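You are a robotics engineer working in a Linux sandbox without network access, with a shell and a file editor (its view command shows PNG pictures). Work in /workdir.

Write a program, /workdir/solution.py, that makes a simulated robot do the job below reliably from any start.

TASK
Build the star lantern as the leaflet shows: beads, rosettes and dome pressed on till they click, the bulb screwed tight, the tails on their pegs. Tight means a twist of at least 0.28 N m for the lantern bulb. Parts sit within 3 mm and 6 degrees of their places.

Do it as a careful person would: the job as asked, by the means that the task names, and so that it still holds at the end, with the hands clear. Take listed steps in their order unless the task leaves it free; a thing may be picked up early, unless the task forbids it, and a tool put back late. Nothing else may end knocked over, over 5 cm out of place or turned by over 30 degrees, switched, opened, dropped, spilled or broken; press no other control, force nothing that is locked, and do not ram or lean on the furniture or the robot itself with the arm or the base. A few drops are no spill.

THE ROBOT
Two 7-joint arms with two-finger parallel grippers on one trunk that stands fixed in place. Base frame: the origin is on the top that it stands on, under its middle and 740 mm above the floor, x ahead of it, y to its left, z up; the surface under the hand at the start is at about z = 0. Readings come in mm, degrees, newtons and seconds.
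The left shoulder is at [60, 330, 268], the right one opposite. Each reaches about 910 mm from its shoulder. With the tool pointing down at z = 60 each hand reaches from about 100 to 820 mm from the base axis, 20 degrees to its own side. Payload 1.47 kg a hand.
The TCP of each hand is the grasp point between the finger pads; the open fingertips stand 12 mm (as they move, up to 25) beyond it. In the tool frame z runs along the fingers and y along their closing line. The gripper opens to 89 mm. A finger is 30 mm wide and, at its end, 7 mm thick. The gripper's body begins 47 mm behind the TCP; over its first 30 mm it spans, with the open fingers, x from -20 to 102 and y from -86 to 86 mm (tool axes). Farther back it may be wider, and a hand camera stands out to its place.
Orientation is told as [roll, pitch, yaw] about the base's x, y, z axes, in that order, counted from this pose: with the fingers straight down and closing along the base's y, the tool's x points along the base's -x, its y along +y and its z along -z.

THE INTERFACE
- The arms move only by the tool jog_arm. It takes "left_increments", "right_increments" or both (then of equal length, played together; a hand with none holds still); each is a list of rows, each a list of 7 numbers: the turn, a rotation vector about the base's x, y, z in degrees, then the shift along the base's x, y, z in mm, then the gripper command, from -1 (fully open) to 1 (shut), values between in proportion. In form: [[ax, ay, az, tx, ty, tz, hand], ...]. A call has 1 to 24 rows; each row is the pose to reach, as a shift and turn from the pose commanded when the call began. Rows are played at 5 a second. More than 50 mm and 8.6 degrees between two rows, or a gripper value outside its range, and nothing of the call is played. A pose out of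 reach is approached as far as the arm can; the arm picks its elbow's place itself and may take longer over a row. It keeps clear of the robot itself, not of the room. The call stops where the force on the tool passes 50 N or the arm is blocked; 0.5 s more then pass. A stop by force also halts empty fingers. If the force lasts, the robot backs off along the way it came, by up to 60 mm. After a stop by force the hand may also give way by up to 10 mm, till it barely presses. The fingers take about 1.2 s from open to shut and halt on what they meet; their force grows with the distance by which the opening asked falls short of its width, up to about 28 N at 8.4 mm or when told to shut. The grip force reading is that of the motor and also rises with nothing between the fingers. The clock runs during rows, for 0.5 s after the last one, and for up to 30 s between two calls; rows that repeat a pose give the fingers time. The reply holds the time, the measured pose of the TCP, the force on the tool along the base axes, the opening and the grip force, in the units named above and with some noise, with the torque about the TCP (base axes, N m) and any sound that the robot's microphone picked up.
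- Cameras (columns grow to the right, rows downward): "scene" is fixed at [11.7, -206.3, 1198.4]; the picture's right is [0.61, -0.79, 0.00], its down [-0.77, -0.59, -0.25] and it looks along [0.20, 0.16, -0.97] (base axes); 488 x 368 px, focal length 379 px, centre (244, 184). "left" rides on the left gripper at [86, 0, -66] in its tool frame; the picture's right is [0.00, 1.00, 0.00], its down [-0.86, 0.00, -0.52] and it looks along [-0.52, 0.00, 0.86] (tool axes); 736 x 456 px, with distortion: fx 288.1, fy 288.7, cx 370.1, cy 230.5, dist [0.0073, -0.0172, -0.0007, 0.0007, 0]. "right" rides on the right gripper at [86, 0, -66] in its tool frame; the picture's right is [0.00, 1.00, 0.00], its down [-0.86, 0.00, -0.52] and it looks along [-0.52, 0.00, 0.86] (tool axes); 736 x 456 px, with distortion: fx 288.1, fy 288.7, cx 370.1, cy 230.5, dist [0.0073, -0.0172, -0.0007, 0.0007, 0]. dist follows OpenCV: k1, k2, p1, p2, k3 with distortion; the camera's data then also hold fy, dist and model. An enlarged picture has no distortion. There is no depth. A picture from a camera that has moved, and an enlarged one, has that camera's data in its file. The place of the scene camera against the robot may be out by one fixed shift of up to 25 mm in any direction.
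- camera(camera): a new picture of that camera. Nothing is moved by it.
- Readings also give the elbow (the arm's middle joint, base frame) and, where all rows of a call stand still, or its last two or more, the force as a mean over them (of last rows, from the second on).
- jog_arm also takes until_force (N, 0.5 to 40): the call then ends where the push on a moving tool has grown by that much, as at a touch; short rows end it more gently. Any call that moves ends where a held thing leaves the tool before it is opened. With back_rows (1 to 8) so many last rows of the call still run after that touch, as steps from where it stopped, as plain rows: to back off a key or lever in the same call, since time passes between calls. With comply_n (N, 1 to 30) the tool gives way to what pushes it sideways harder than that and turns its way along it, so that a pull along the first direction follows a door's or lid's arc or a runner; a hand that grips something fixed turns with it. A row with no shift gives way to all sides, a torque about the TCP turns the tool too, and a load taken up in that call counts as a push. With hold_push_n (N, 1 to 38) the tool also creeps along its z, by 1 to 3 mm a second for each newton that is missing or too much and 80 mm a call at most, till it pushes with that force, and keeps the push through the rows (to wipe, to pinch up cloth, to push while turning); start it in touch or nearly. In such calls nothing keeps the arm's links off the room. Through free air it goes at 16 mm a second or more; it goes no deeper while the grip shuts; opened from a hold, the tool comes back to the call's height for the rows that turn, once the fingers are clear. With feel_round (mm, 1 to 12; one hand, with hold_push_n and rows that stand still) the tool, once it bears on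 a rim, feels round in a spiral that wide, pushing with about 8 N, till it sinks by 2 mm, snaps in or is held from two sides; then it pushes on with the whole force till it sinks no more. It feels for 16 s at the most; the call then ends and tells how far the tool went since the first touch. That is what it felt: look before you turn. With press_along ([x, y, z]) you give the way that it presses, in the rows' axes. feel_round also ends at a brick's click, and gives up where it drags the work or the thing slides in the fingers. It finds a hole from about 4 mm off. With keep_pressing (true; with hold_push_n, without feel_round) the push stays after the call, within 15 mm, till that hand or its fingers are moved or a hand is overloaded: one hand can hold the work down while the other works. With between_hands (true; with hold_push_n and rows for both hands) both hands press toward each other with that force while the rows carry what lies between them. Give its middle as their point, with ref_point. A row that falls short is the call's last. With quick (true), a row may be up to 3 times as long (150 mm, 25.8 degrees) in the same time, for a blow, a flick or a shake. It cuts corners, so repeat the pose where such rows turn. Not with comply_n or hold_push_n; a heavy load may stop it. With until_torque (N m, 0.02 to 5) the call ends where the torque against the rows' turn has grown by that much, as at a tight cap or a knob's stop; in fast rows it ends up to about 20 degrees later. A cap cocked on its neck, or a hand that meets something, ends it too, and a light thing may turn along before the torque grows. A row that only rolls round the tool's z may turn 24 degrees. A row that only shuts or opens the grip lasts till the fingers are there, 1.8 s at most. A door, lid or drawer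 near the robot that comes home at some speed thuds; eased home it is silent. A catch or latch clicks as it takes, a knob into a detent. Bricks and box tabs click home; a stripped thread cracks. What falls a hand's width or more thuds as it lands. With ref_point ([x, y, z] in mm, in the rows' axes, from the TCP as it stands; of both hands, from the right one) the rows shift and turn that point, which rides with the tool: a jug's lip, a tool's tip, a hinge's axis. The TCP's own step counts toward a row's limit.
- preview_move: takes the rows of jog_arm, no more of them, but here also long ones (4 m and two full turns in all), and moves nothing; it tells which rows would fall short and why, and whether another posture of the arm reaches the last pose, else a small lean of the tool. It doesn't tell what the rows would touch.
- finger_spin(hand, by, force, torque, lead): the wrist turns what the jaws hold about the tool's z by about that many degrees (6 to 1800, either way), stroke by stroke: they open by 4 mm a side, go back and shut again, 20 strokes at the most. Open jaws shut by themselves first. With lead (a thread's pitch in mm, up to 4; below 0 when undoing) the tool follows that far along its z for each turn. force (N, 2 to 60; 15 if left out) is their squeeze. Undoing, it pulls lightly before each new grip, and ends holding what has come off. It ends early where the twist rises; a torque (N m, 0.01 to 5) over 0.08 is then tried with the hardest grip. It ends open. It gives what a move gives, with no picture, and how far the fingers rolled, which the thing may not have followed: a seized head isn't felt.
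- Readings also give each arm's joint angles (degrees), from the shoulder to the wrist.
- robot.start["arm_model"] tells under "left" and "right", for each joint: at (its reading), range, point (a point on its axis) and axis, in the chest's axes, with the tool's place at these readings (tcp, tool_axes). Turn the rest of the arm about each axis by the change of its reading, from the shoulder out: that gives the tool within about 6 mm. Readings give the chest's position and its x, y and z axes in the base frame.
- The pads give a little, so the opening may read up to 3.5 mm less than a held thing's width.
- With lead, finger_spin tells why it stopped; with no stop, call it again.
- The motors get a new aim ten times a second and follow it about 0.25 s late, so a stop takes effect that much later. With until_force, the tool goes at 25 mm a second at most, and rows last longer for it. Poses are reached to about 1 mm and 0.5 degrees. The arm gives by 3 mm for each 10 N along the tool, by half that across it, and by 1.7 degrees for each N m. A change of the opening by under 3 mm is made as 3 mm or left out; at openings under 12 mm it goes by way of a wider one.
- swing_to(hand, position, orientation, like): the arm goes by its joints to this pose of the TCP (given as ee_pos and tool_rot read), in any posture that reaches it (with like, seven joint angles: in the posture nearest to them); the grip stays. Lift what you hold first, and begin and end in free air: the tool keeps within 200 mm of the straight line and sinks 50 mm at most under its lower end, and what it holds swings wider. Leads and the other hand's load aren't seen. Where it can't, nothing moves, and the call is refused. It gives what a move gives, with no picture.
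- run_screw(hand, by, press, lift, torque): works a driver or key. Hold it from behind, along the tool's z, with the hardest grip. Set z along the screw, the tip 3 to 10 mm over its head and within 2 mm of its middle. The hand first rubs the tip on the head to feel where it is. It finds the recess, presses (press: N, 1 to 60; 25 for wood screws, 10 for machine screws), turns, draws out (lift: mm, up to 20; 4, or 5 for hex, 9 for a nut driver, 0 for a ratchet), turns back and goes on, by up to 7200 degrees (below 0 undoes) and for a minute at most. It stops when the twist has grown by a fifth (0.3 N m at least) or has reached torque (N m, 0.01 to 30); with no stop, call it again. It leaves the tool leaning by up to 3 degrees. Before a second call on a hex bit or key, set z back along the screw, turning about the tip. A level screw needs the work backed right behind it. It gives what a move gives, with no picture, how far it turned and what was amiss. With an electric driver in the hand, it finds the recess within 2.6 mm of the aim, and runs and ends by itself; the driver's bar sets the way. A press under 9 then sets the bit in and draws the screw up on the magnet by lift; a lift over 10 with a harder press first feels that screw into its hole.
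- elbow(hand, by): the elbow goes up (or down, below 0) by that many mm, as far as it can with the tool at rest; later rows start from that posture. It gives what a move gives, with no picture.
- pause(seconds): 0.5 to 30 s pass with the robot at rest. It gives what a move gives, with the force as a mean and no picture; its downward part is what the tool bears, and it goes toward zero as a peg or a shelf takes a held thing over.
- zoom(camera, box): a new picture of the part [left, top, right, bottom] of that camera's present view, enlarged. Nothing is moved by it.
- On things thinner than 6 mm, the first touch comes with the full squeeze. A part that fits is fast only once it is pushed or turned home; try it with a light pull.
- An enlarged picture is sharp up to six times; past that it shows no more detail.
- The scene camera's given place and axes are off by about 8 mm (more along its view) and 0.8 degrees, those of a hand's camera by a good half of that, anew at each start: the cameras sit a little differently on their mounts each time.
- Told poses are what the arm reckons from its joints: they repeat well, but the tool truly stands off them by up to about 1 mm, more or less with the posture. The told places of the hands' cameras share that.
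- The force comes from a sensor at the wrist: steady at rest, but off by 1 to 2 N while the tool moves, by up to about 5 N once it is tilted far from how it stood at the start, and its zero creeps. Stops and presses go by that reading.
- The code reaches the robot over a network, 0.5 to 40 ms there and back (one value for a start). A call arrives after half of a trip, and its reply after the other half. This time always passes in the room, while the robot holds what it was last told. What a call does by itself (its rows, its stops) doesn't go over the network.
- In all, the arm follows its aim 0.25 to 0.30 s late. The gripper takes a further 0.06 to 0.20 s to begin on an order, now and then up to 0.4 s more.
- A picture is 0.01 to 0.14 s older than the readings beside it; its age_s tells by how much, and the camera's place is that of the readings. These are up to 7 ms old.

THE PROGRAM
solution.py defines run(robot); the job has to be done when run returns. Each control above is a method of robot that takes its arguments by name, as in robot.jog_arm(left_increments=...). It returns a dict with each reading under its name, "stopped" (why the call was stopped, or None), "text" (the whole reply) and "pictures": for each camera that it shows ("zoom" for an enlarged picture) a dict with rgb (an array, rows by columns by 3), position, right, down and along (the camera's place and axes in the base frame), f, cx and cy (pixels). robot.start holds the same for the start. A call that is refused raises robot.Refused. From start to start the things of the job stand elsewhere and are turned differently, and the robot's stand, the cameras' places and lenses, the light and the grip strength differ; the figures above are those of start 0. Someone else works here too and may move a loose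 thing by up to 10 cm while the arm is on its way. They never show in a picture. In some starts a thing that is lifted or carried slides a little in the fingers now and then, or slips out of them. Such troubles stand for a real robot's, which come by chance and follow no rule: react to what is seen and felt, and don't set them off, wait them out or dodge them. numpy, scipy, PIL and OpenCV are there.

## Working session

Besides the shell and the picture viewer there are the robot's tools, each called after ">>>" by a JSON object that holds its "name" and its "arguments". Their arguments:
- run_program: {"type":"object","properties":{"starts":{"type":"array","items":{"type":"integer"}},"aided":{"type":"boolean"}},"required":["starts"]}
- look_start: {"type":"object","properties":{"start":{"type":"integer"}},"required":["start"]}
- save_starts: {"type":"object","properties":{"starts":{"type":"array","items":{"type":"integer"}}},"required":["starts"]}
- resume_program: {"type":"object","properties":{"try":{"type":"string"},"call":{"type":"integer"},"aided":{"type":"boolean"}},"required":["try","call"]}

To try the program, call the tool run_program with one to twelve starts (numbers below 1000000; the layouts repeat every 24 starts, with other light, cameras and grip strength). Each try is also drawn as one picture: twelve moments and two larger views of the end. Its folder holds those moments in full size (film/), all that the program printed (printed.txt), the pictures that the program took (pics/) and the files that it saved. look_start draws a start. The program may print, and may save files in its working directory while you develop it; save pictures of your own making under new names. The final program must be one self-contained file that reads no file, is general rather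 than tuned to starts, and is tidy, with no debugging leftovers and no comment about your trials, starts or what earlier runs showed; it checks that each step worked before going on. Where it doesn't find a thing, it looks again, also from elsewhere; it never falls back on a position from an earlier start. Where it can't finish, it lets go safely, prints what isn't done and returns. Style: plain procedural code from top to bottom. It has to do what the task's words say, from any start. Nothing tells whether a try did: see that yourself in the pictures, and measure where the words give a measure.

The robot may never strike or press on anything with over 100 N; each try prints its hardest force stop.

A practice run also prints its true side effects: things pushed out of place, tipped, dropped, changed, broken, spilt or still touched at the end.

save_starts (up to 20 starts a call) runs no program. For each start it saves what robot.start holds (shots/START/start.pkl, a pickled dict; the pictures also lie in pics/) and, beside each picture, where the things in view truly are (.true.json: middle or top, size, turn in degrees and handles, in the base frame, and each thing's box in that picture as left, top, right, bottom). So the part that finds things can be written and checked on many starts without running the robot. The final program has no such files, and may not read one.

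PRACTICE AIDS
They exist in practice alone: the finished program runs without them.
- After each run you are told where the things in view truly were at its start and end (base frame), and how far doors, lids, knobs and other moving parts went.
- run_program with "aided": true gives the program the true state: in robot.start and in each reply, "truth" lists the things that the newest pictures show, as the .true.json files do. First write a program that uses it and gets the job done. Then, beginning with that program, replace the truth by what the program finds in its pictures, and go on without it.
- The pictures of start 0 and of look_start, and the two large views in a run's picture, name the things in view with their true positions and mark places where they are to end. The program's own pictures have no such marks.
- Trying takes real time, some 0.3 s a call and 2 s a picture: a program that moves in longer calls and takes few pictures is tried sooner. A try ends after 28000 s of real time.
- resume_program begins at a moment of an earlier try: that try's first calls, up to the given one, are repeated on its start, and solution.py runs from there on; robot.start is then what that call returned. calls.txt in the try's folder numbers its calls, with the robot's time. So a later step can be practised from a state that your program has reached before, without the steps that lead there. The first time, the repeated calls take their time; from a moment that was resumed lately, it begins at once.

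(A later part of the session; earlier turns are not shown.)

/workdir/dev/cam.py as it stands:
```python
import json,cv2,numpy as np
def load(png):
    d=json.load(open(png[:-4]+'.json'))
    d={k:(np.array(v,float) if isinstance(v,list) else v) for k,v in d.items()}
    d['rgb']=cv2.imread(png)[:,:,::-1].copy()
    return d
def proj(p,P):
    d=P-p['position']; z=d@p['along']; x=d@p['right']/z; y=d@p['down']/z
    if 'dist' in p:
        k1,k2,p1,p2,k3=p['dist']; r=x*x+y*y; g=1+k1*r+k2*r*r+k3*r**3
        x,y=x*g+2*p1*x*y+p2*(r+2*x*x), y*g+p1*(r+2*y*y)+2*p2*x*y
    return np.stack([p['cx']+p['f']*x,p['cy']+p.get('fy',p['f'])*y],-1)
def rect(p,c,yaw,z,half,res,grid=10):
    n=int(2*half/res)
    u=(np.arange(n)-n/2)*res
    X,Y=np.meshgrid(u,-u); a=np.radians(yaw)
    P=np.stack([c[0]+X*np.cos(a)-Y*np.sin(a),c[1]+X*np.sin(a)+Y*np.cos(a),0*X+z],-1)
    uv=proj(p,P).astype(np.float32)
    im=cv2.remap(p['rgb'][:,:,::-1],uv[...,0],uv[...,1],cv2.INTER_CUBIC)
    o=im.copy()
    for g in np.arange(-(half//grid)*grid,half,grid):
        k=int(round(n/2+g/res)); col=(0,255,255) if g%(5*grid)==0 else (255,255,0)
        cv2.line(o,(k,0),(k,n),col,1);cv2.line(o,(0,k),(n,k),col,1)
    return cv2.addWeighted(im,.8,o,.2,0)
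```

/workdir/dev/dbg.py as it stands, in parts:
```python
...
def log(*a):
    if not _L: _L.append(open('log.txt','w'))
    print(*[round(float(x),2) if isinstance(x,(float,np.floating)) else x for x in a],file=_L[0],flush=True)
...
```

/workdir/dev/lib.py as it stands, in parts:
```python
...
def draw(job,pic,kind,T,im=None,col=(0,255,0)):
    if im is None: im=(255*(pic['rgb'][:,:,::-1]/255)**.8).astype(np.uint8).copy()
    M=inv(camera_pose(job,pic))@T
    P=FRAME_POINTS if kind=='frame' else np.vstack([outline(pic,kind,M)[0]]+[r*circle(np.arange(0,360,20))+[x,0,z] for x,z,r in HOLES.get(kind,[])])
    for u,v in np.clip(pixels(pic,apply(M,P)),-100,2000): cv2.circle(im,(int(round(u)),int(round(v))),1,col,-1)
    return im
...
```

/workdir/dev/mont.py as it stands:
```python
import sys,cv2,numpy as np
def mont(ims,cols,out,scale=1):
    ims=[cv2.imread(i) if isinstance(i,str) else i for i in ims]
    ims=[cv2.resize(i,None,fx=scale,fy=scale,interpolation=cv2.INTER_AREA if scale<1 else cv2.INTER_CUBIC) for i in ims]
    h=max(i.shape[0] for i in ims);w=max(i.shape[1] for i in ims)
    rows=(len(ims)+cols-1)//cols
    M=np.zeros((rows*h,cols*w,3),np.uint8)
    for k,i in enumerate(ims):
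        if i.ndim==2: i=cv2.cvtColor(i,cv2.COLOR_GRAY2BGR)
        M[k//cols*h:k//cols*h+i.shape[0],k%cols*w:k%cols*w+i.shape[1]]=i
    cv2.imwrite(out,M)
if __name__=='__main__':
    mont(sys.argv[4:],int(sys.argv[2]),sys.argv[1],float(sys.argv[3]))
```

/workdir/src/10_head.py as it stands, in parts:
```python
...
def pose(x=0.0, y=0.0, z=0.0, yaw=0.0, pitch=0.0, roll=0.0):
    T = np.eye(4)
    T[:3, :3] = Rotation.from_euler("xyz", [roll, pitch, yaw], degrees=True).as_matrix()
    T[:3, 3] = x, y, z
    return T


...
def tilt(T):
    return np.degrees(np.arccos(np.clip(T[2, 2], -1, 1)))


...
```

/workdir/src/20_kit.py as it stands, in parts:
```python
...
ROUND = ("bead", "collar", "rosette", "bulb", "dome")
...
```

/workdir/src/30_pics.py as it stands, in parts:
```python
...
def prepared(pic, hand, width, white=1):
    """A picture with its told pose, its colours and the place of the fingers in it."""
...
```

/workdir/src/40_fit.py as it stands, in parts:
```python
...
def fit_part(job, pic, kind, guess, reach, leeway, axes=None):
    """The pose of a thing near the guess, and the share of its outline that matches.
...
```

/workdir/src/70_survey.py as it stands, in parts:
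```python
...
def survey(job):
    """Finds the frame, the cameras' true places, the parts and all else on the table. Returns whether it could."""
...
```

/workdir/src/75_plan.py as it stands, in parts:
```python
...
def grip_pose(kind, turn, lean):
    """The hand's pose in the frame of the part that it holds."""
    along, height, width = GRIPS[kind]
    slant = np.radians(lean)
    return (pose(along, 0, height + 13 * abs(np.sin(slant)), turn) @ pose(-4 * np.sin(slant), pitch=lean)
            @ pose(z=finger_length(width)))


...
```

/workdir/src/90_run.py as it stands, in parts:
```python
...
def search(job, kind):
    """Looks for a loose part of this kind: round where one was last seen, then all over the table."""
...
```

```bash
cd /workdir; cat > dev/rep.py <<'EOF'
#!/usr/bin/env python3
# compact report of runs
import sys,re,numpy as np
def nums(s): return [float(x) for x in re.findall(r'-?\d+\.?\d*(?:e-?\d+)?',s)]
full='-v' in sys.argv
for r in [a for a in sys.argv[1:] if a!='-v']:
    L=open(r+'/log.txt').read().replace('\n ',' ').replace('   #','\n   #').split('\n'); out=[]; n=0
    for l in L:
        w=l.split()
        if not w: continue
        if w[0]=='#':
            n=int(w[1])
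            if 'REFUSED' in l: out.append('REFUSED@%d'%n)
            if 'out of reach' in l: out.append('SHORT@%d'%n)
            if 'heard' in l: out.append('<'+re.search('heard: ([^|]*)',l).group(1).strip()+'>')
            if 'stopped' in l and 'FORCE' not in l: out.append('STOP@%d(%s)'%(n,l.split('stopped')[1].split(':',1)[1][:60]))
            if 'fingers rolled' in l: out.append('spin%.0f'%nums(l.split('fingers rolled')[1])[0])
        elif w[0]=='PLAN': out.append('|@%d %s%s c%.0f%s'%(n,w[1][:2],w[3][0].upper(),float(w[2]),'*' if 'seat None' in l else ''))
        elif w[0]=='calib': out.append('calib%.1f'%max(nums(l)[16:]))
        elif w[0]=='survey': v=nums(l); out.append('found%d min%.1f'%(len(v),min(v)))
        elif w[0]=='check':
            v=nums(l)
            if full or v[6]<.65 or v[7]<.62 or np.hypot(*v[:2])>6: out.append('chk(%.0f m%.2f c%.2f)'%(np.hypot(*v[:2]),v[6],v[7]))
        elif w[0]=='held':
            v=nums(l)
            if full or v[4]<.6 or v[3]>2.5 or np.linalg.norm(v[:3])>2.5: out.append('held@%d(%.1f %.1f %.1f t%.0f m%.2f)'%(n,*v[:5]))
        elif w[0]=='frame':
            v=nums(l)
            if v[6]<.78 or np.hypot(*v[:2])>3.5 or abs(v[5])>2: out.append('frm@%d(%.1f %.1f m%.2f)'%(n,np.hypot(*v[:2]),v[5],v[6]))
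        elif w[0] in('touch','felt','pressed'):
            if full or w[0]=='felt': out.append('%s%.1f'%(w[0][0].upper() if w[0]=='felt' else w[0][0],nums(l)[2]))
        elif w[0]=='sits':
            v=nums(l)[1:]
            if full or np.hypot(*v[:2])>1.9 or v[6]<.6 or v[7]<.62: out.append('sit(%.1f m%.2f c%.2f)'%(np.hypot(*v[:2]),v[6],v[7]))
        else: out.append('['+l[:70]+']')
    s=' '.join(out)
    if not full:
        s=re.sub(r'\|@\d+ (po|co|ta)[LR] c\d\d? (?=\|)','.',s+' |'); s=re.sub(r'\|@\d+ (be|ro|do)[LR] c\d\d? <snap> (?=[|.])','+',s)
    print(r[5:],s)
EOF
chmod +x dev/rep.py; dev/rep.py -v runs/021_start22; grep -A12 '^hold' runs/021_start22/log.txt | cut -c1-260; grep "until_force': 24" runs/021_start22/log.txt | sed 's/.*24} //' | cut -c1-120
```

```text
021_start22 calib0.7 found20 min1.2 |@55 poL c3 chk(1 m0.79 c0.96) held@64(-0.5 -0.2 0.3 t0 m0.97) t0.7 sit(0.6 m0.81 c0.94) |@69 poL c3 chk(1 m0.91 c0.93) held@79(-0.8 -0.2 0.2 t1 m0.84) t0.7 sit(0.7 m0.86 c0.91) |@84 poL c3 chk(1 m0.84 c0.94) held@94(0.6 -0.1 0.5 t0 m0.93) t0.5 sit(1.4 m0.83 c0.89) |@99 poL c5 chk(0 m0.89 c0.90) held@109(0.7 -0.1 0.9 t0 m0.83) t0.2 sit(0.6 m0.78 c0.96) |@114 poL c12 chk(13 m0.29 c0.59) |@118 poL c53 chk(0 m0.71 c0.95) held@127(2.6 -0.2 -1.2 t1 m0.34) t2.7 t0.9 sit(2.0 m0.76 c0.93) |@133 beL c3 chk(0 m0.99 c0.94) held@143(1.9 0.1 -1.3 t0 m0.98) t6.8 t6.7 <snap> STOP@147( it sank and bears again, or is held from two sides) F-1.5 sit(1.6 m0.83 c0.84) |@150 beL c3 chk(1 m0.99 c0.91) held@161(2.2 -0.3 -1.8 t1 m0.93) t4.4 t0.4 <snap> p-2.2 sit(0.9 m0.91 c0.87) |@168 beL c5 chk(0 m0.97 c0.96) held@178(1.3 -0.1 -2.3 t1 m1.00) t0.1 <snap> p-4.3 sit(0.7 m0.88 c0.79) |@184 beL c8 chk(1 m0.48 c0.96) |@188 beL c8 chk(0 m0.62 c0.96) held@197(1.3 -0.1 -1.4 t1 m0.99) t7.1 t7.1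 F6.7 held@205(0.4 -0.1 -0.7 t0 m0.98) t6.2 t6.1 F0.1 p-2.0 <snap> sit(1.5 m0.91 c0.84) |@225 beL c5 chk(1 m0.90 c0.96) held@235(1.9 0.4 -2.0 t1 m0.91) t5.6 t-0.1 <snap> p-3.7 sit(0.3 m0.78 c0.79) |@242 coL c3 chk(0 m0.99 c0.83) held@252(0.1 -0.3 -0.2 t0 m0.96) t0.3 sit(0.3 m0.80 c0.78) |@257 roL c10 chk(0 m1.00 c0.89) held@267(0.5 -0.3 0.4 t0 m0.79) t2.3 <snap> p-1.6 sit(0.5 m0.92 c0.94) |@273 roL c10 chk(3 m0.99 c0.90) held@284(-0.7 0.1 0.8 t0 m0.80) t2.1 <snap> p-1.3 sit(0.3 m0.82 c0.87) |@290 roL c13 chk(2 m0.99 c0.91) held@300(0.2 -0.3 0.8 t1 m0.81) t2.6 <snap> p-0.1 sit(0.7 m0.89 c0.93) |@306 roL c13 chk(1 m0.97 c0.91) held@317(0.4 0.0 1.0 t0 m0.87) t2.3 <snap> p-0.3 sit(0.6 m0.91 c0.93) |@323 roR c35* SHORT@327 |@327 roL c36* chk(1 m0.97 c0.92) SHORT@336 held@342(-0.1 -0.1 1.1 t2 m0.89) |@345 roL c11 chk(0 m0.97 c0.90) held@353(1.1 0.1 0.8 t0 m0.82) t2.0 <snap> p-0.3 sit(0.6 m0.94 c0.93) |@359 buL c0 chk(0 m1.00 c0.95) held@369(-0.3 -0.3 -0.8 t1 m0.97) t8.1 spin400 [hold 18.18] STOP@385( the twist at the wrist rose to the torque asked for) spin468 frm@391(0.3 2.7 m0.98) sit(0.8 m0.89 c0.95) |@391 doL c4 chk(1 m0.97 c0.85) held@401(-0.4 0.0 -0.1 t0 m0.82) t1.3 <snap> p-2.9 sit(0.4 m0.93 c0.81) |@407 taL c18 chk(1 m0.84 c0.98) held@417(-0.5 -0.2 0.0 t1 m0.86) t0.9 sit(1.6 m0.69 c0.94) |@422 taL c74* chk(0 m0.94 c0.98) held@431(1.2 -0.3 0.2 t1 m0.34) |@434 taL c4 chk(1 m0.68 c0.99) held@446(0.0 0.3 -0.6 t4 m0.82) t12.5 t0.5 sit(1.9 m0.65 c0.94)
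hold 18.18
   # 379 t730 swing_ r  [343.2, 19.2, 190.2] [-0.3, 0.1, 23.3] F [0.9, 0.1, -0.5] Tz 0.0 w 88.4 0.0 J [43 -1  7  0] 
   # 380 t735 jog_ar r  [439.1, 308.4, 61.9] [30.4, 0.2, 23.4] F [0.7, -0.1, -0.5] Tz 0.06 w 0.0 22.3 J [42 58 17 17] 
   # 381 t738 jog_ar r {'until_force': 4} [439.0, 308.8, 29.1] [29.9, -0.1, 23.4] F [0.8, -0.5, 0.3] Tz 0.06 w 0.0 22.8 J [43 61 17 16] stopped in row 11: FORCE
   # 382 t740 jog_ar r  [439.6, 309.7, 29.1] [30.2, -0.3, 23.4] F [-0.6, -2.6, 6.9] Tz 0.12 w 0.0 22.6 J [42 61 18 16] 
   # 383 camera
frame [-0.15 -1.06 -0.14  0.02 -0.01  0.21] 0.95
   # 384 t742 jog_ar l {'until_force': 8} [380.8, 441.9, 73.4] [0.0, 0.0, -159.8] F [0.3, 0.0, -0.6] Tz 0.0 w 41.6 0.0 J [-18  -7  -1   0] 
   # 385 t782 finger l {'by': 900, 'force': 28, 'torque': 0.36, 'lead': 3} [380.5, 442.1, 69.5] [0.1, -0.3, 123.7] F [0.3, 0.0, -0.1] Tz 0.0 w 40.4 0.1 J [ -7  -7 -11  -3] fingers rolled: 468.0 | strokes: 5 | stopped: the twist at the wrist rose to the torque 
   # 386 t783 jog_ar l  [380.5, 442.1, 69.5] [0.1, -0.3, 123.7] F [0.4, 0.1, -0.4] Tz 0.0 w 40.4 0.2 J [ -7  -7 -11  -3] 
   # 387 t784 jog_ar l  [380.7, 441.7, 119.9] [0.0, -0.3, 123.7] F [0.5, 0.0, -0.3] Tz 0.0 w 40.4 0.0 J [ -8 -15 -11  -4] 
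   # 388 t786 jog_ar r  [438.6, 309.4, 53.1] [29.9, -0.1, 23.4] F [0.8, 0.1, -0.2] Tz 0.06 w 0.0 23.0 J [42 59 18 15] 
   # 389 t790 jog_ar r  [343.7, 18.8, 189.5] [-0.1, -0.2, 23.4] F [0.9, 0.1, -0.3] Tz 0.0 w 88.8 0.1 J [40 -1 10  0] 
[315.8, 518.6, 41.1] [-0.2, -0.1, 131.3] F [-0.5, -0.2, 0.3] Tz 0.0 w 18.5 27.5 J [ -2  -6 -36  -9] heard: snap | stoppe
[288.7, 401.3, 39.3] [0.1, -0.1, -162.1] F [-0.5, 0.1, 0.6] Tz 0.0 w 18.9 27.7 J [ -6 -21 -15 -12] heard: snap | stopped
[483.8, 419.8, 43.1] [-0.4, 8.2, -173.3] F [-5.1, -4.8, 27.7] Tz 0.02 w 18.5 27.6 J [  0   9 -11   7] 
[391.5, 342.6, 40.8] [0.3, -6.9, -84.2] F [-5.6, -1.0, 21.9] Tz 0.0 w 18.9 27.8 J [-1 -2 -3 15] heard: snap
[446.2, 370.0, 30.6] [0.1, 0.3, -173.2] F [-1.0, -0.6, 1.1] Tz -0.02 w 34.1 27.7 J [ 23   8 -27   9] heard: snap | stopp
[286.5, 463.1, 30.6] [0.2, 0.3, -132.0] F [-0.5, -0.7, 0.6] Tz 0.03 w 34.1 28.2 J [-18 -13 -14  -8] heard: snap | stoppe
[331.1, 355.8, 33.1] [0.1, -7.4, 59.9] F [-1.0, -0.5, -1.9] Tz 0.01 w 33.5 28.3 J [ 29 -15 -40 -43] heard: snap | stoppe
[370.3, 540.7, 32.6] [0.2, -7.2, -89.4] F [-1.1, 0.6, -1.3] Tz 0.01 w 33.5 28.1 J [ -7   8 -27  18] heard: snap | stoppe
[469.5, 481.8, 31.4] [0.4, 0.2, -96.0] F [-6.1, -1.9, 20.7] Tz -0.02 w 34.1 27.7 J [-27  14   7  -3] heard: snap
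[381.9, 441.7, 66.5] [0.0, 0.4, -161.7] F [-5.0, -0.8, 18.9] Tz 0.0 w 50.8 26.3 J [ -3  -6 -16  -3] heard: snap
```

View /workdir/runs/021_start22/film.png

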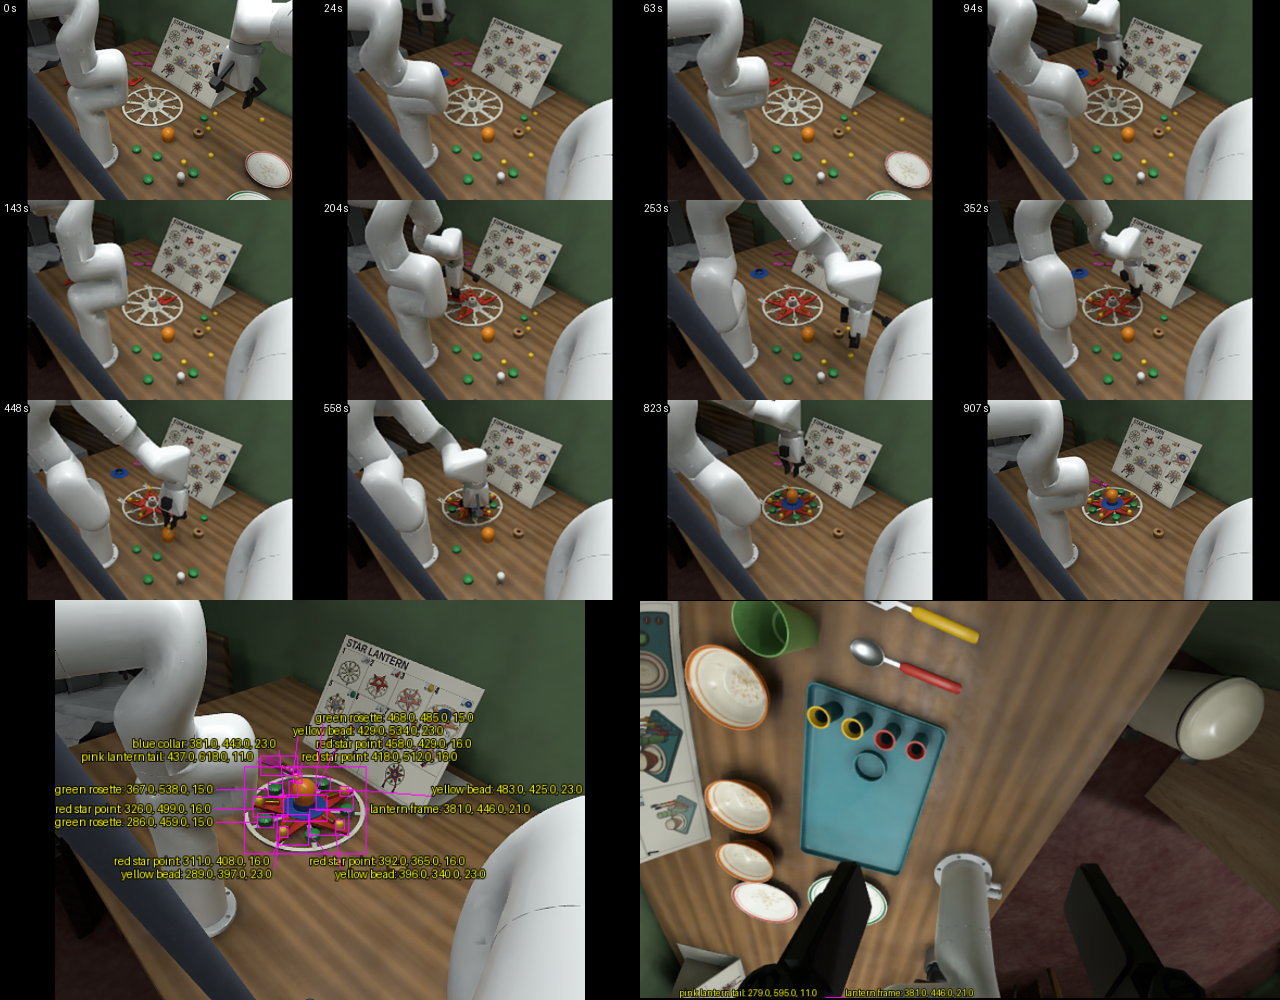

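```bash
cd /workdir && grep -h 'out of reach' runs/021_start22/log.txt | cut -c1-330; ls runs/021_start22/pics | sed -n '60,66p'; du -sh runs/021_start22; df -h /workdir | tail -1
cat >> dev/lib.py <<'EOF'
import re
def run_calls(run):
    """call number -> (hand, H, width) of the latest reading of each hand, and the text lines following"""
    out={}; last={}; n=0
    for l in open(run+'/log.txt'):
        m=re.match(r' +# (\d+) t\d+ \S+ (l|r) .*?\[([-\d., ]+)\] \[([-\d., ]+)\] F .* w ([-\d.]+)',l)
        if m:
            p,r=eval(m.group(3)),eval(m.group(4)); last=dict(last); last[{'l':'left','r':'right'}[m.group(2)]]=(pose(*p,*r[::-1]),float(m.group(5)))
        m=re.match(r' +# (\d+)',l)
        if m: n=int(m.group(1)); out[n]=dict(last,lines=[])
        elif n: out[n]['lines'].append(l.strip())
    return out
def run_job(run):
    job=pickle.load(open(run+'/survey.pkl','rb')); job.pop('pics'); job['calls']=run_calls(run); job['run']=run; return job
def run_pic(job,n):
    f=glob.glob(job['run']+'/pics/%03d_*.png'%n)[0]; g=f if 'zoom' not in f else glob.glob(job['run']+'/pics/%03d_*.png'%(n-1))[0]
    hand='left' if 'left' in g else 'right'; H,w=job['calls'][n][hand]
    return prepared(load(f),hand,w,job['white'][hand]),H
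EOF
cat > dev/t16.py <<'EOF'
from lib import *
job=run_job('/workdir/runs/021_start22'); ims=[]
for n,kind,lean in ((143,'bead',0),(161,'bead',0),(127,'point',0),(431,'tail',44)):
    pic,H=run_pic(job,n); best=[]
    for turn in (0,180):
        guess=H@inv(grip_pose(kind,turn,lean))
        best.append((*fit_part(job,pic,kind,guess,[8,0,5,0,8,0],[3,.5,1.5,.5,2,.01 if kind in ROUND else 1],H),guess))
    T,m,guess=max(best,key=lambda b:b[1]); print(n,H[:3,:3].T@(T-guess)[:3,3],m,tilt(H)); ims.append(draw(job,pic,kind,T))
mont(ims,2,'/workdir/pics/a.png',.8)
EOF
python3 dev/t16.py
```

```text
   # 327 t610 jog_ar r  [200.5, 197.4, 134.6] [-0.1, 17.1, -29.9] F [0.8, 0.1, -0.1] Tz 0.03 w 48.0 0.1 J [64 18  5 20] right hand out of reach, approached as far as the arm can: row 8 (row 8: the arm would meet the other arm; short by 18.0 mm and 2.0 degrees)
   # 336 t632 jog_ar l  [177.0, 314.4, 82.9] [-0.1, -27.8, 126.2] F [0.2, -0.1, -0.5] Tz 0.01 w 34.1 27.9 J [ 32 -40  -4 -14] left hand out of reach, approached as far as the arm can: row 9 (row 9: the arm would meet the robot's body; short by 6.0 mm and 5.0 degrees)
098_zoom.png
104_left.json
104_left.png
109_left.json
109_left.png
115_left.json
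115_left.png
86M	runs/021_start22
/dev/vda        252G  2.5G   79G   4% /
143 [0. 0. 0.] 0.0 0.14142132034022756Traceback (most recent call last):
  File "/workdir/dev/t16.py", line 4, in <module>
    pic,H=run_pic(job,n); best=[]
          ~~~~~~~^^^^^^^
  File "/workdir/dev/lib.py", line 60, in run_pic
    f=glob.glob(job['run']+'/pics/%03d_*.png'%n)[0]; g=f if 'zoom' not in f else glob.glob(job['run']+'/pics/%03d_*.png'%(n-1))[0]
      ~~~~~~~~~~~~~~~~~~~~~~~~~~~~~~~~~~~~~~~~~~^^^
IndexError: list index out of range
```

View /workdir/pics/a.png

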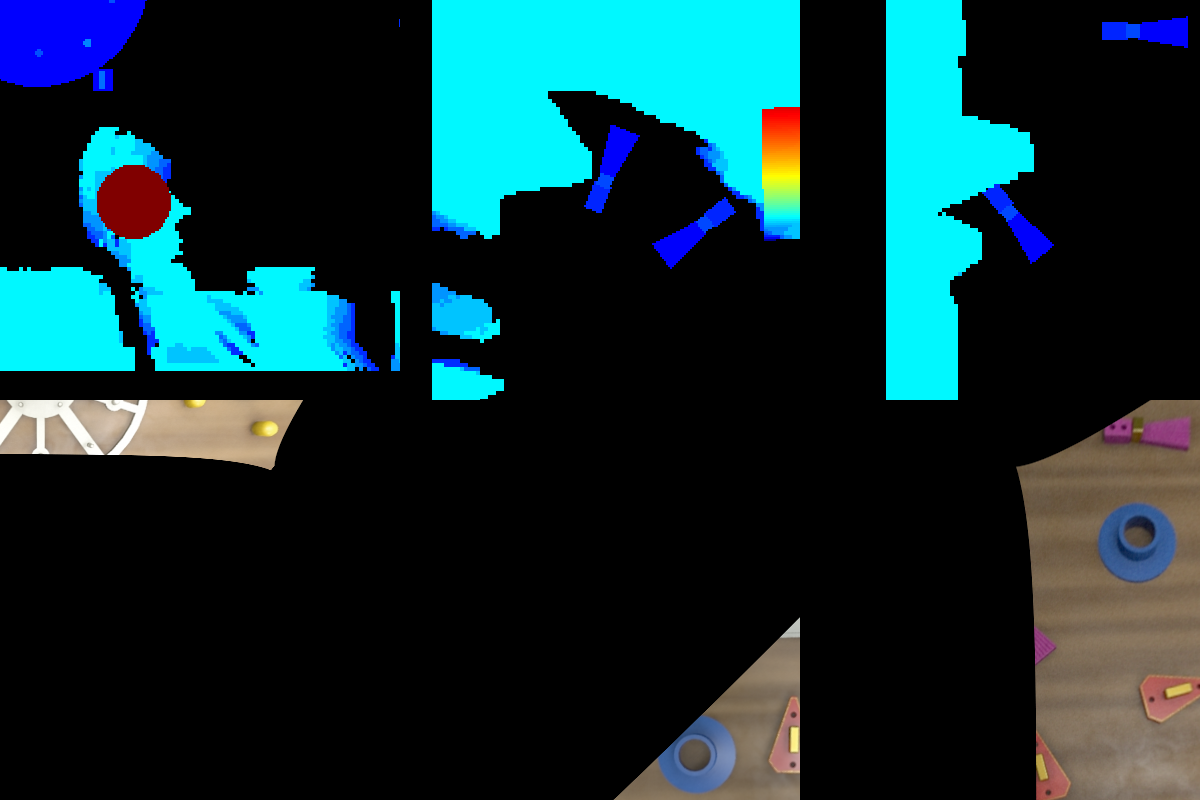

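```bash
cd /workdir && wc src/*.py && cat mk.sh sl.sh && cat dev/dbg.py
```

```text
   71   216  1655 src/10_head.py
   97   796  5087 src/20_kit.py
  119   714  5141 src/30_pics.py
  155  1194  8452 src/40_fit.py
  102   702  5511 src/45_find.py
  147  1067  7685 src/50_room.py
  143   876  6806 src/60_move.py
   90   584  4511 src/70_survey.py
   97   694  5029 src/75_plan.py
  202  1105  8736 src/80_work.py
   44   281  2247 src/85_bulb.py
   64   276  2623 src/90_run.py
 1331  8505 63483 total
#!/bin/sh
# mk.sh [extra files]: development build with logging
cd /workdir; cat src/*.py dev/dbg.py "$@" > solution.py; python3 -m py_compile solution.py
#!/bin/sh
# short log
grep -v 'camera$\|zoom$' $1/log.txt | sed 's/   # //; s/jog_ar //; s/J \[[^]]*\]//; s/\] \[[^]]*\] F/] F/; s/, / /g; s/  */ /g'
import pickle as _pk, time as _tm
np.set_printoptions(precision=2,suppress=True,linewidth=200)
_L=[]
def log(*a):
    if not _L: _L.append(open('log.txt','w'))
    print(*[round(float(x),2) if isinstance(x,(float,np.floating)) else x for x in a],file=_L[0],flush=True)
def slim(pic): return {k:v for k,v in pic.items() if k not in('light','hue','sat','val','masks','fingers')}
def dump(job,name,**more): _pk.dump(dict({k:v for k,v in job.items() if k not in('robot','read')},**more),open(name+'.pkl','wb'))
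class Spy:
    def __init__(s,robot): s.r=robot; s.start=robot.start; s.Refused=robot.Refused; s.n=0
    def __getattr__(s,name):
        def f(**kw):
            s.n+=1
            try: r=getattr(s.r,name)(**kw)
            except s.Refused as e:
                log('   #',s.n,name,'REFUSED',e); raise
            if name in('camera','zoom'):
                log('   #',s.n,name)
                if 'truth' in r and name=='camera': _pk.dump((s.n,[{k:v for k,v in t.items() if k not in('box','handles')} for t in r['truth']]),open('truths.pkl','ab'))
                return r
            h=kw.get('hand') or ('left' if 'left_increments' in kw else 'right')
            if h+'_ee_pos' not in r: log('   #',s.n,name,r['text'][:150]); return r
            extra=[l.split('; the commanded pose')[0] for l in r['text'].split('\n') if l and 'joints allow' not in l and not l.startswith(('left_','right_','time_s','chest'))]
            log('   #',s.n,'t%.0f'%r['time_s'],name[:6],h[0],{k:v for k,v in kw.items() if 'incr' not in k and k not in('hand','like','position','orientation')} or '',r[h+'_ee_pos'],r[h+'_tool_rot'],'F',r[h+'_wrist_force'],'Tz',r[h+'_wrist_torque'][2],'w',r[h+'_width'],r[h+'_finger_force'],'J',np.int32(r[h+'_joint angles'])[[0,1,2,4]],' | '.join(extra).replace('the force on the tool changed by as much as was asked','FORCE').split("; the commanded pose")[0].replace(' (right hand)','').replace(' (left hand)','')[:400])
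            return r
        return f
```

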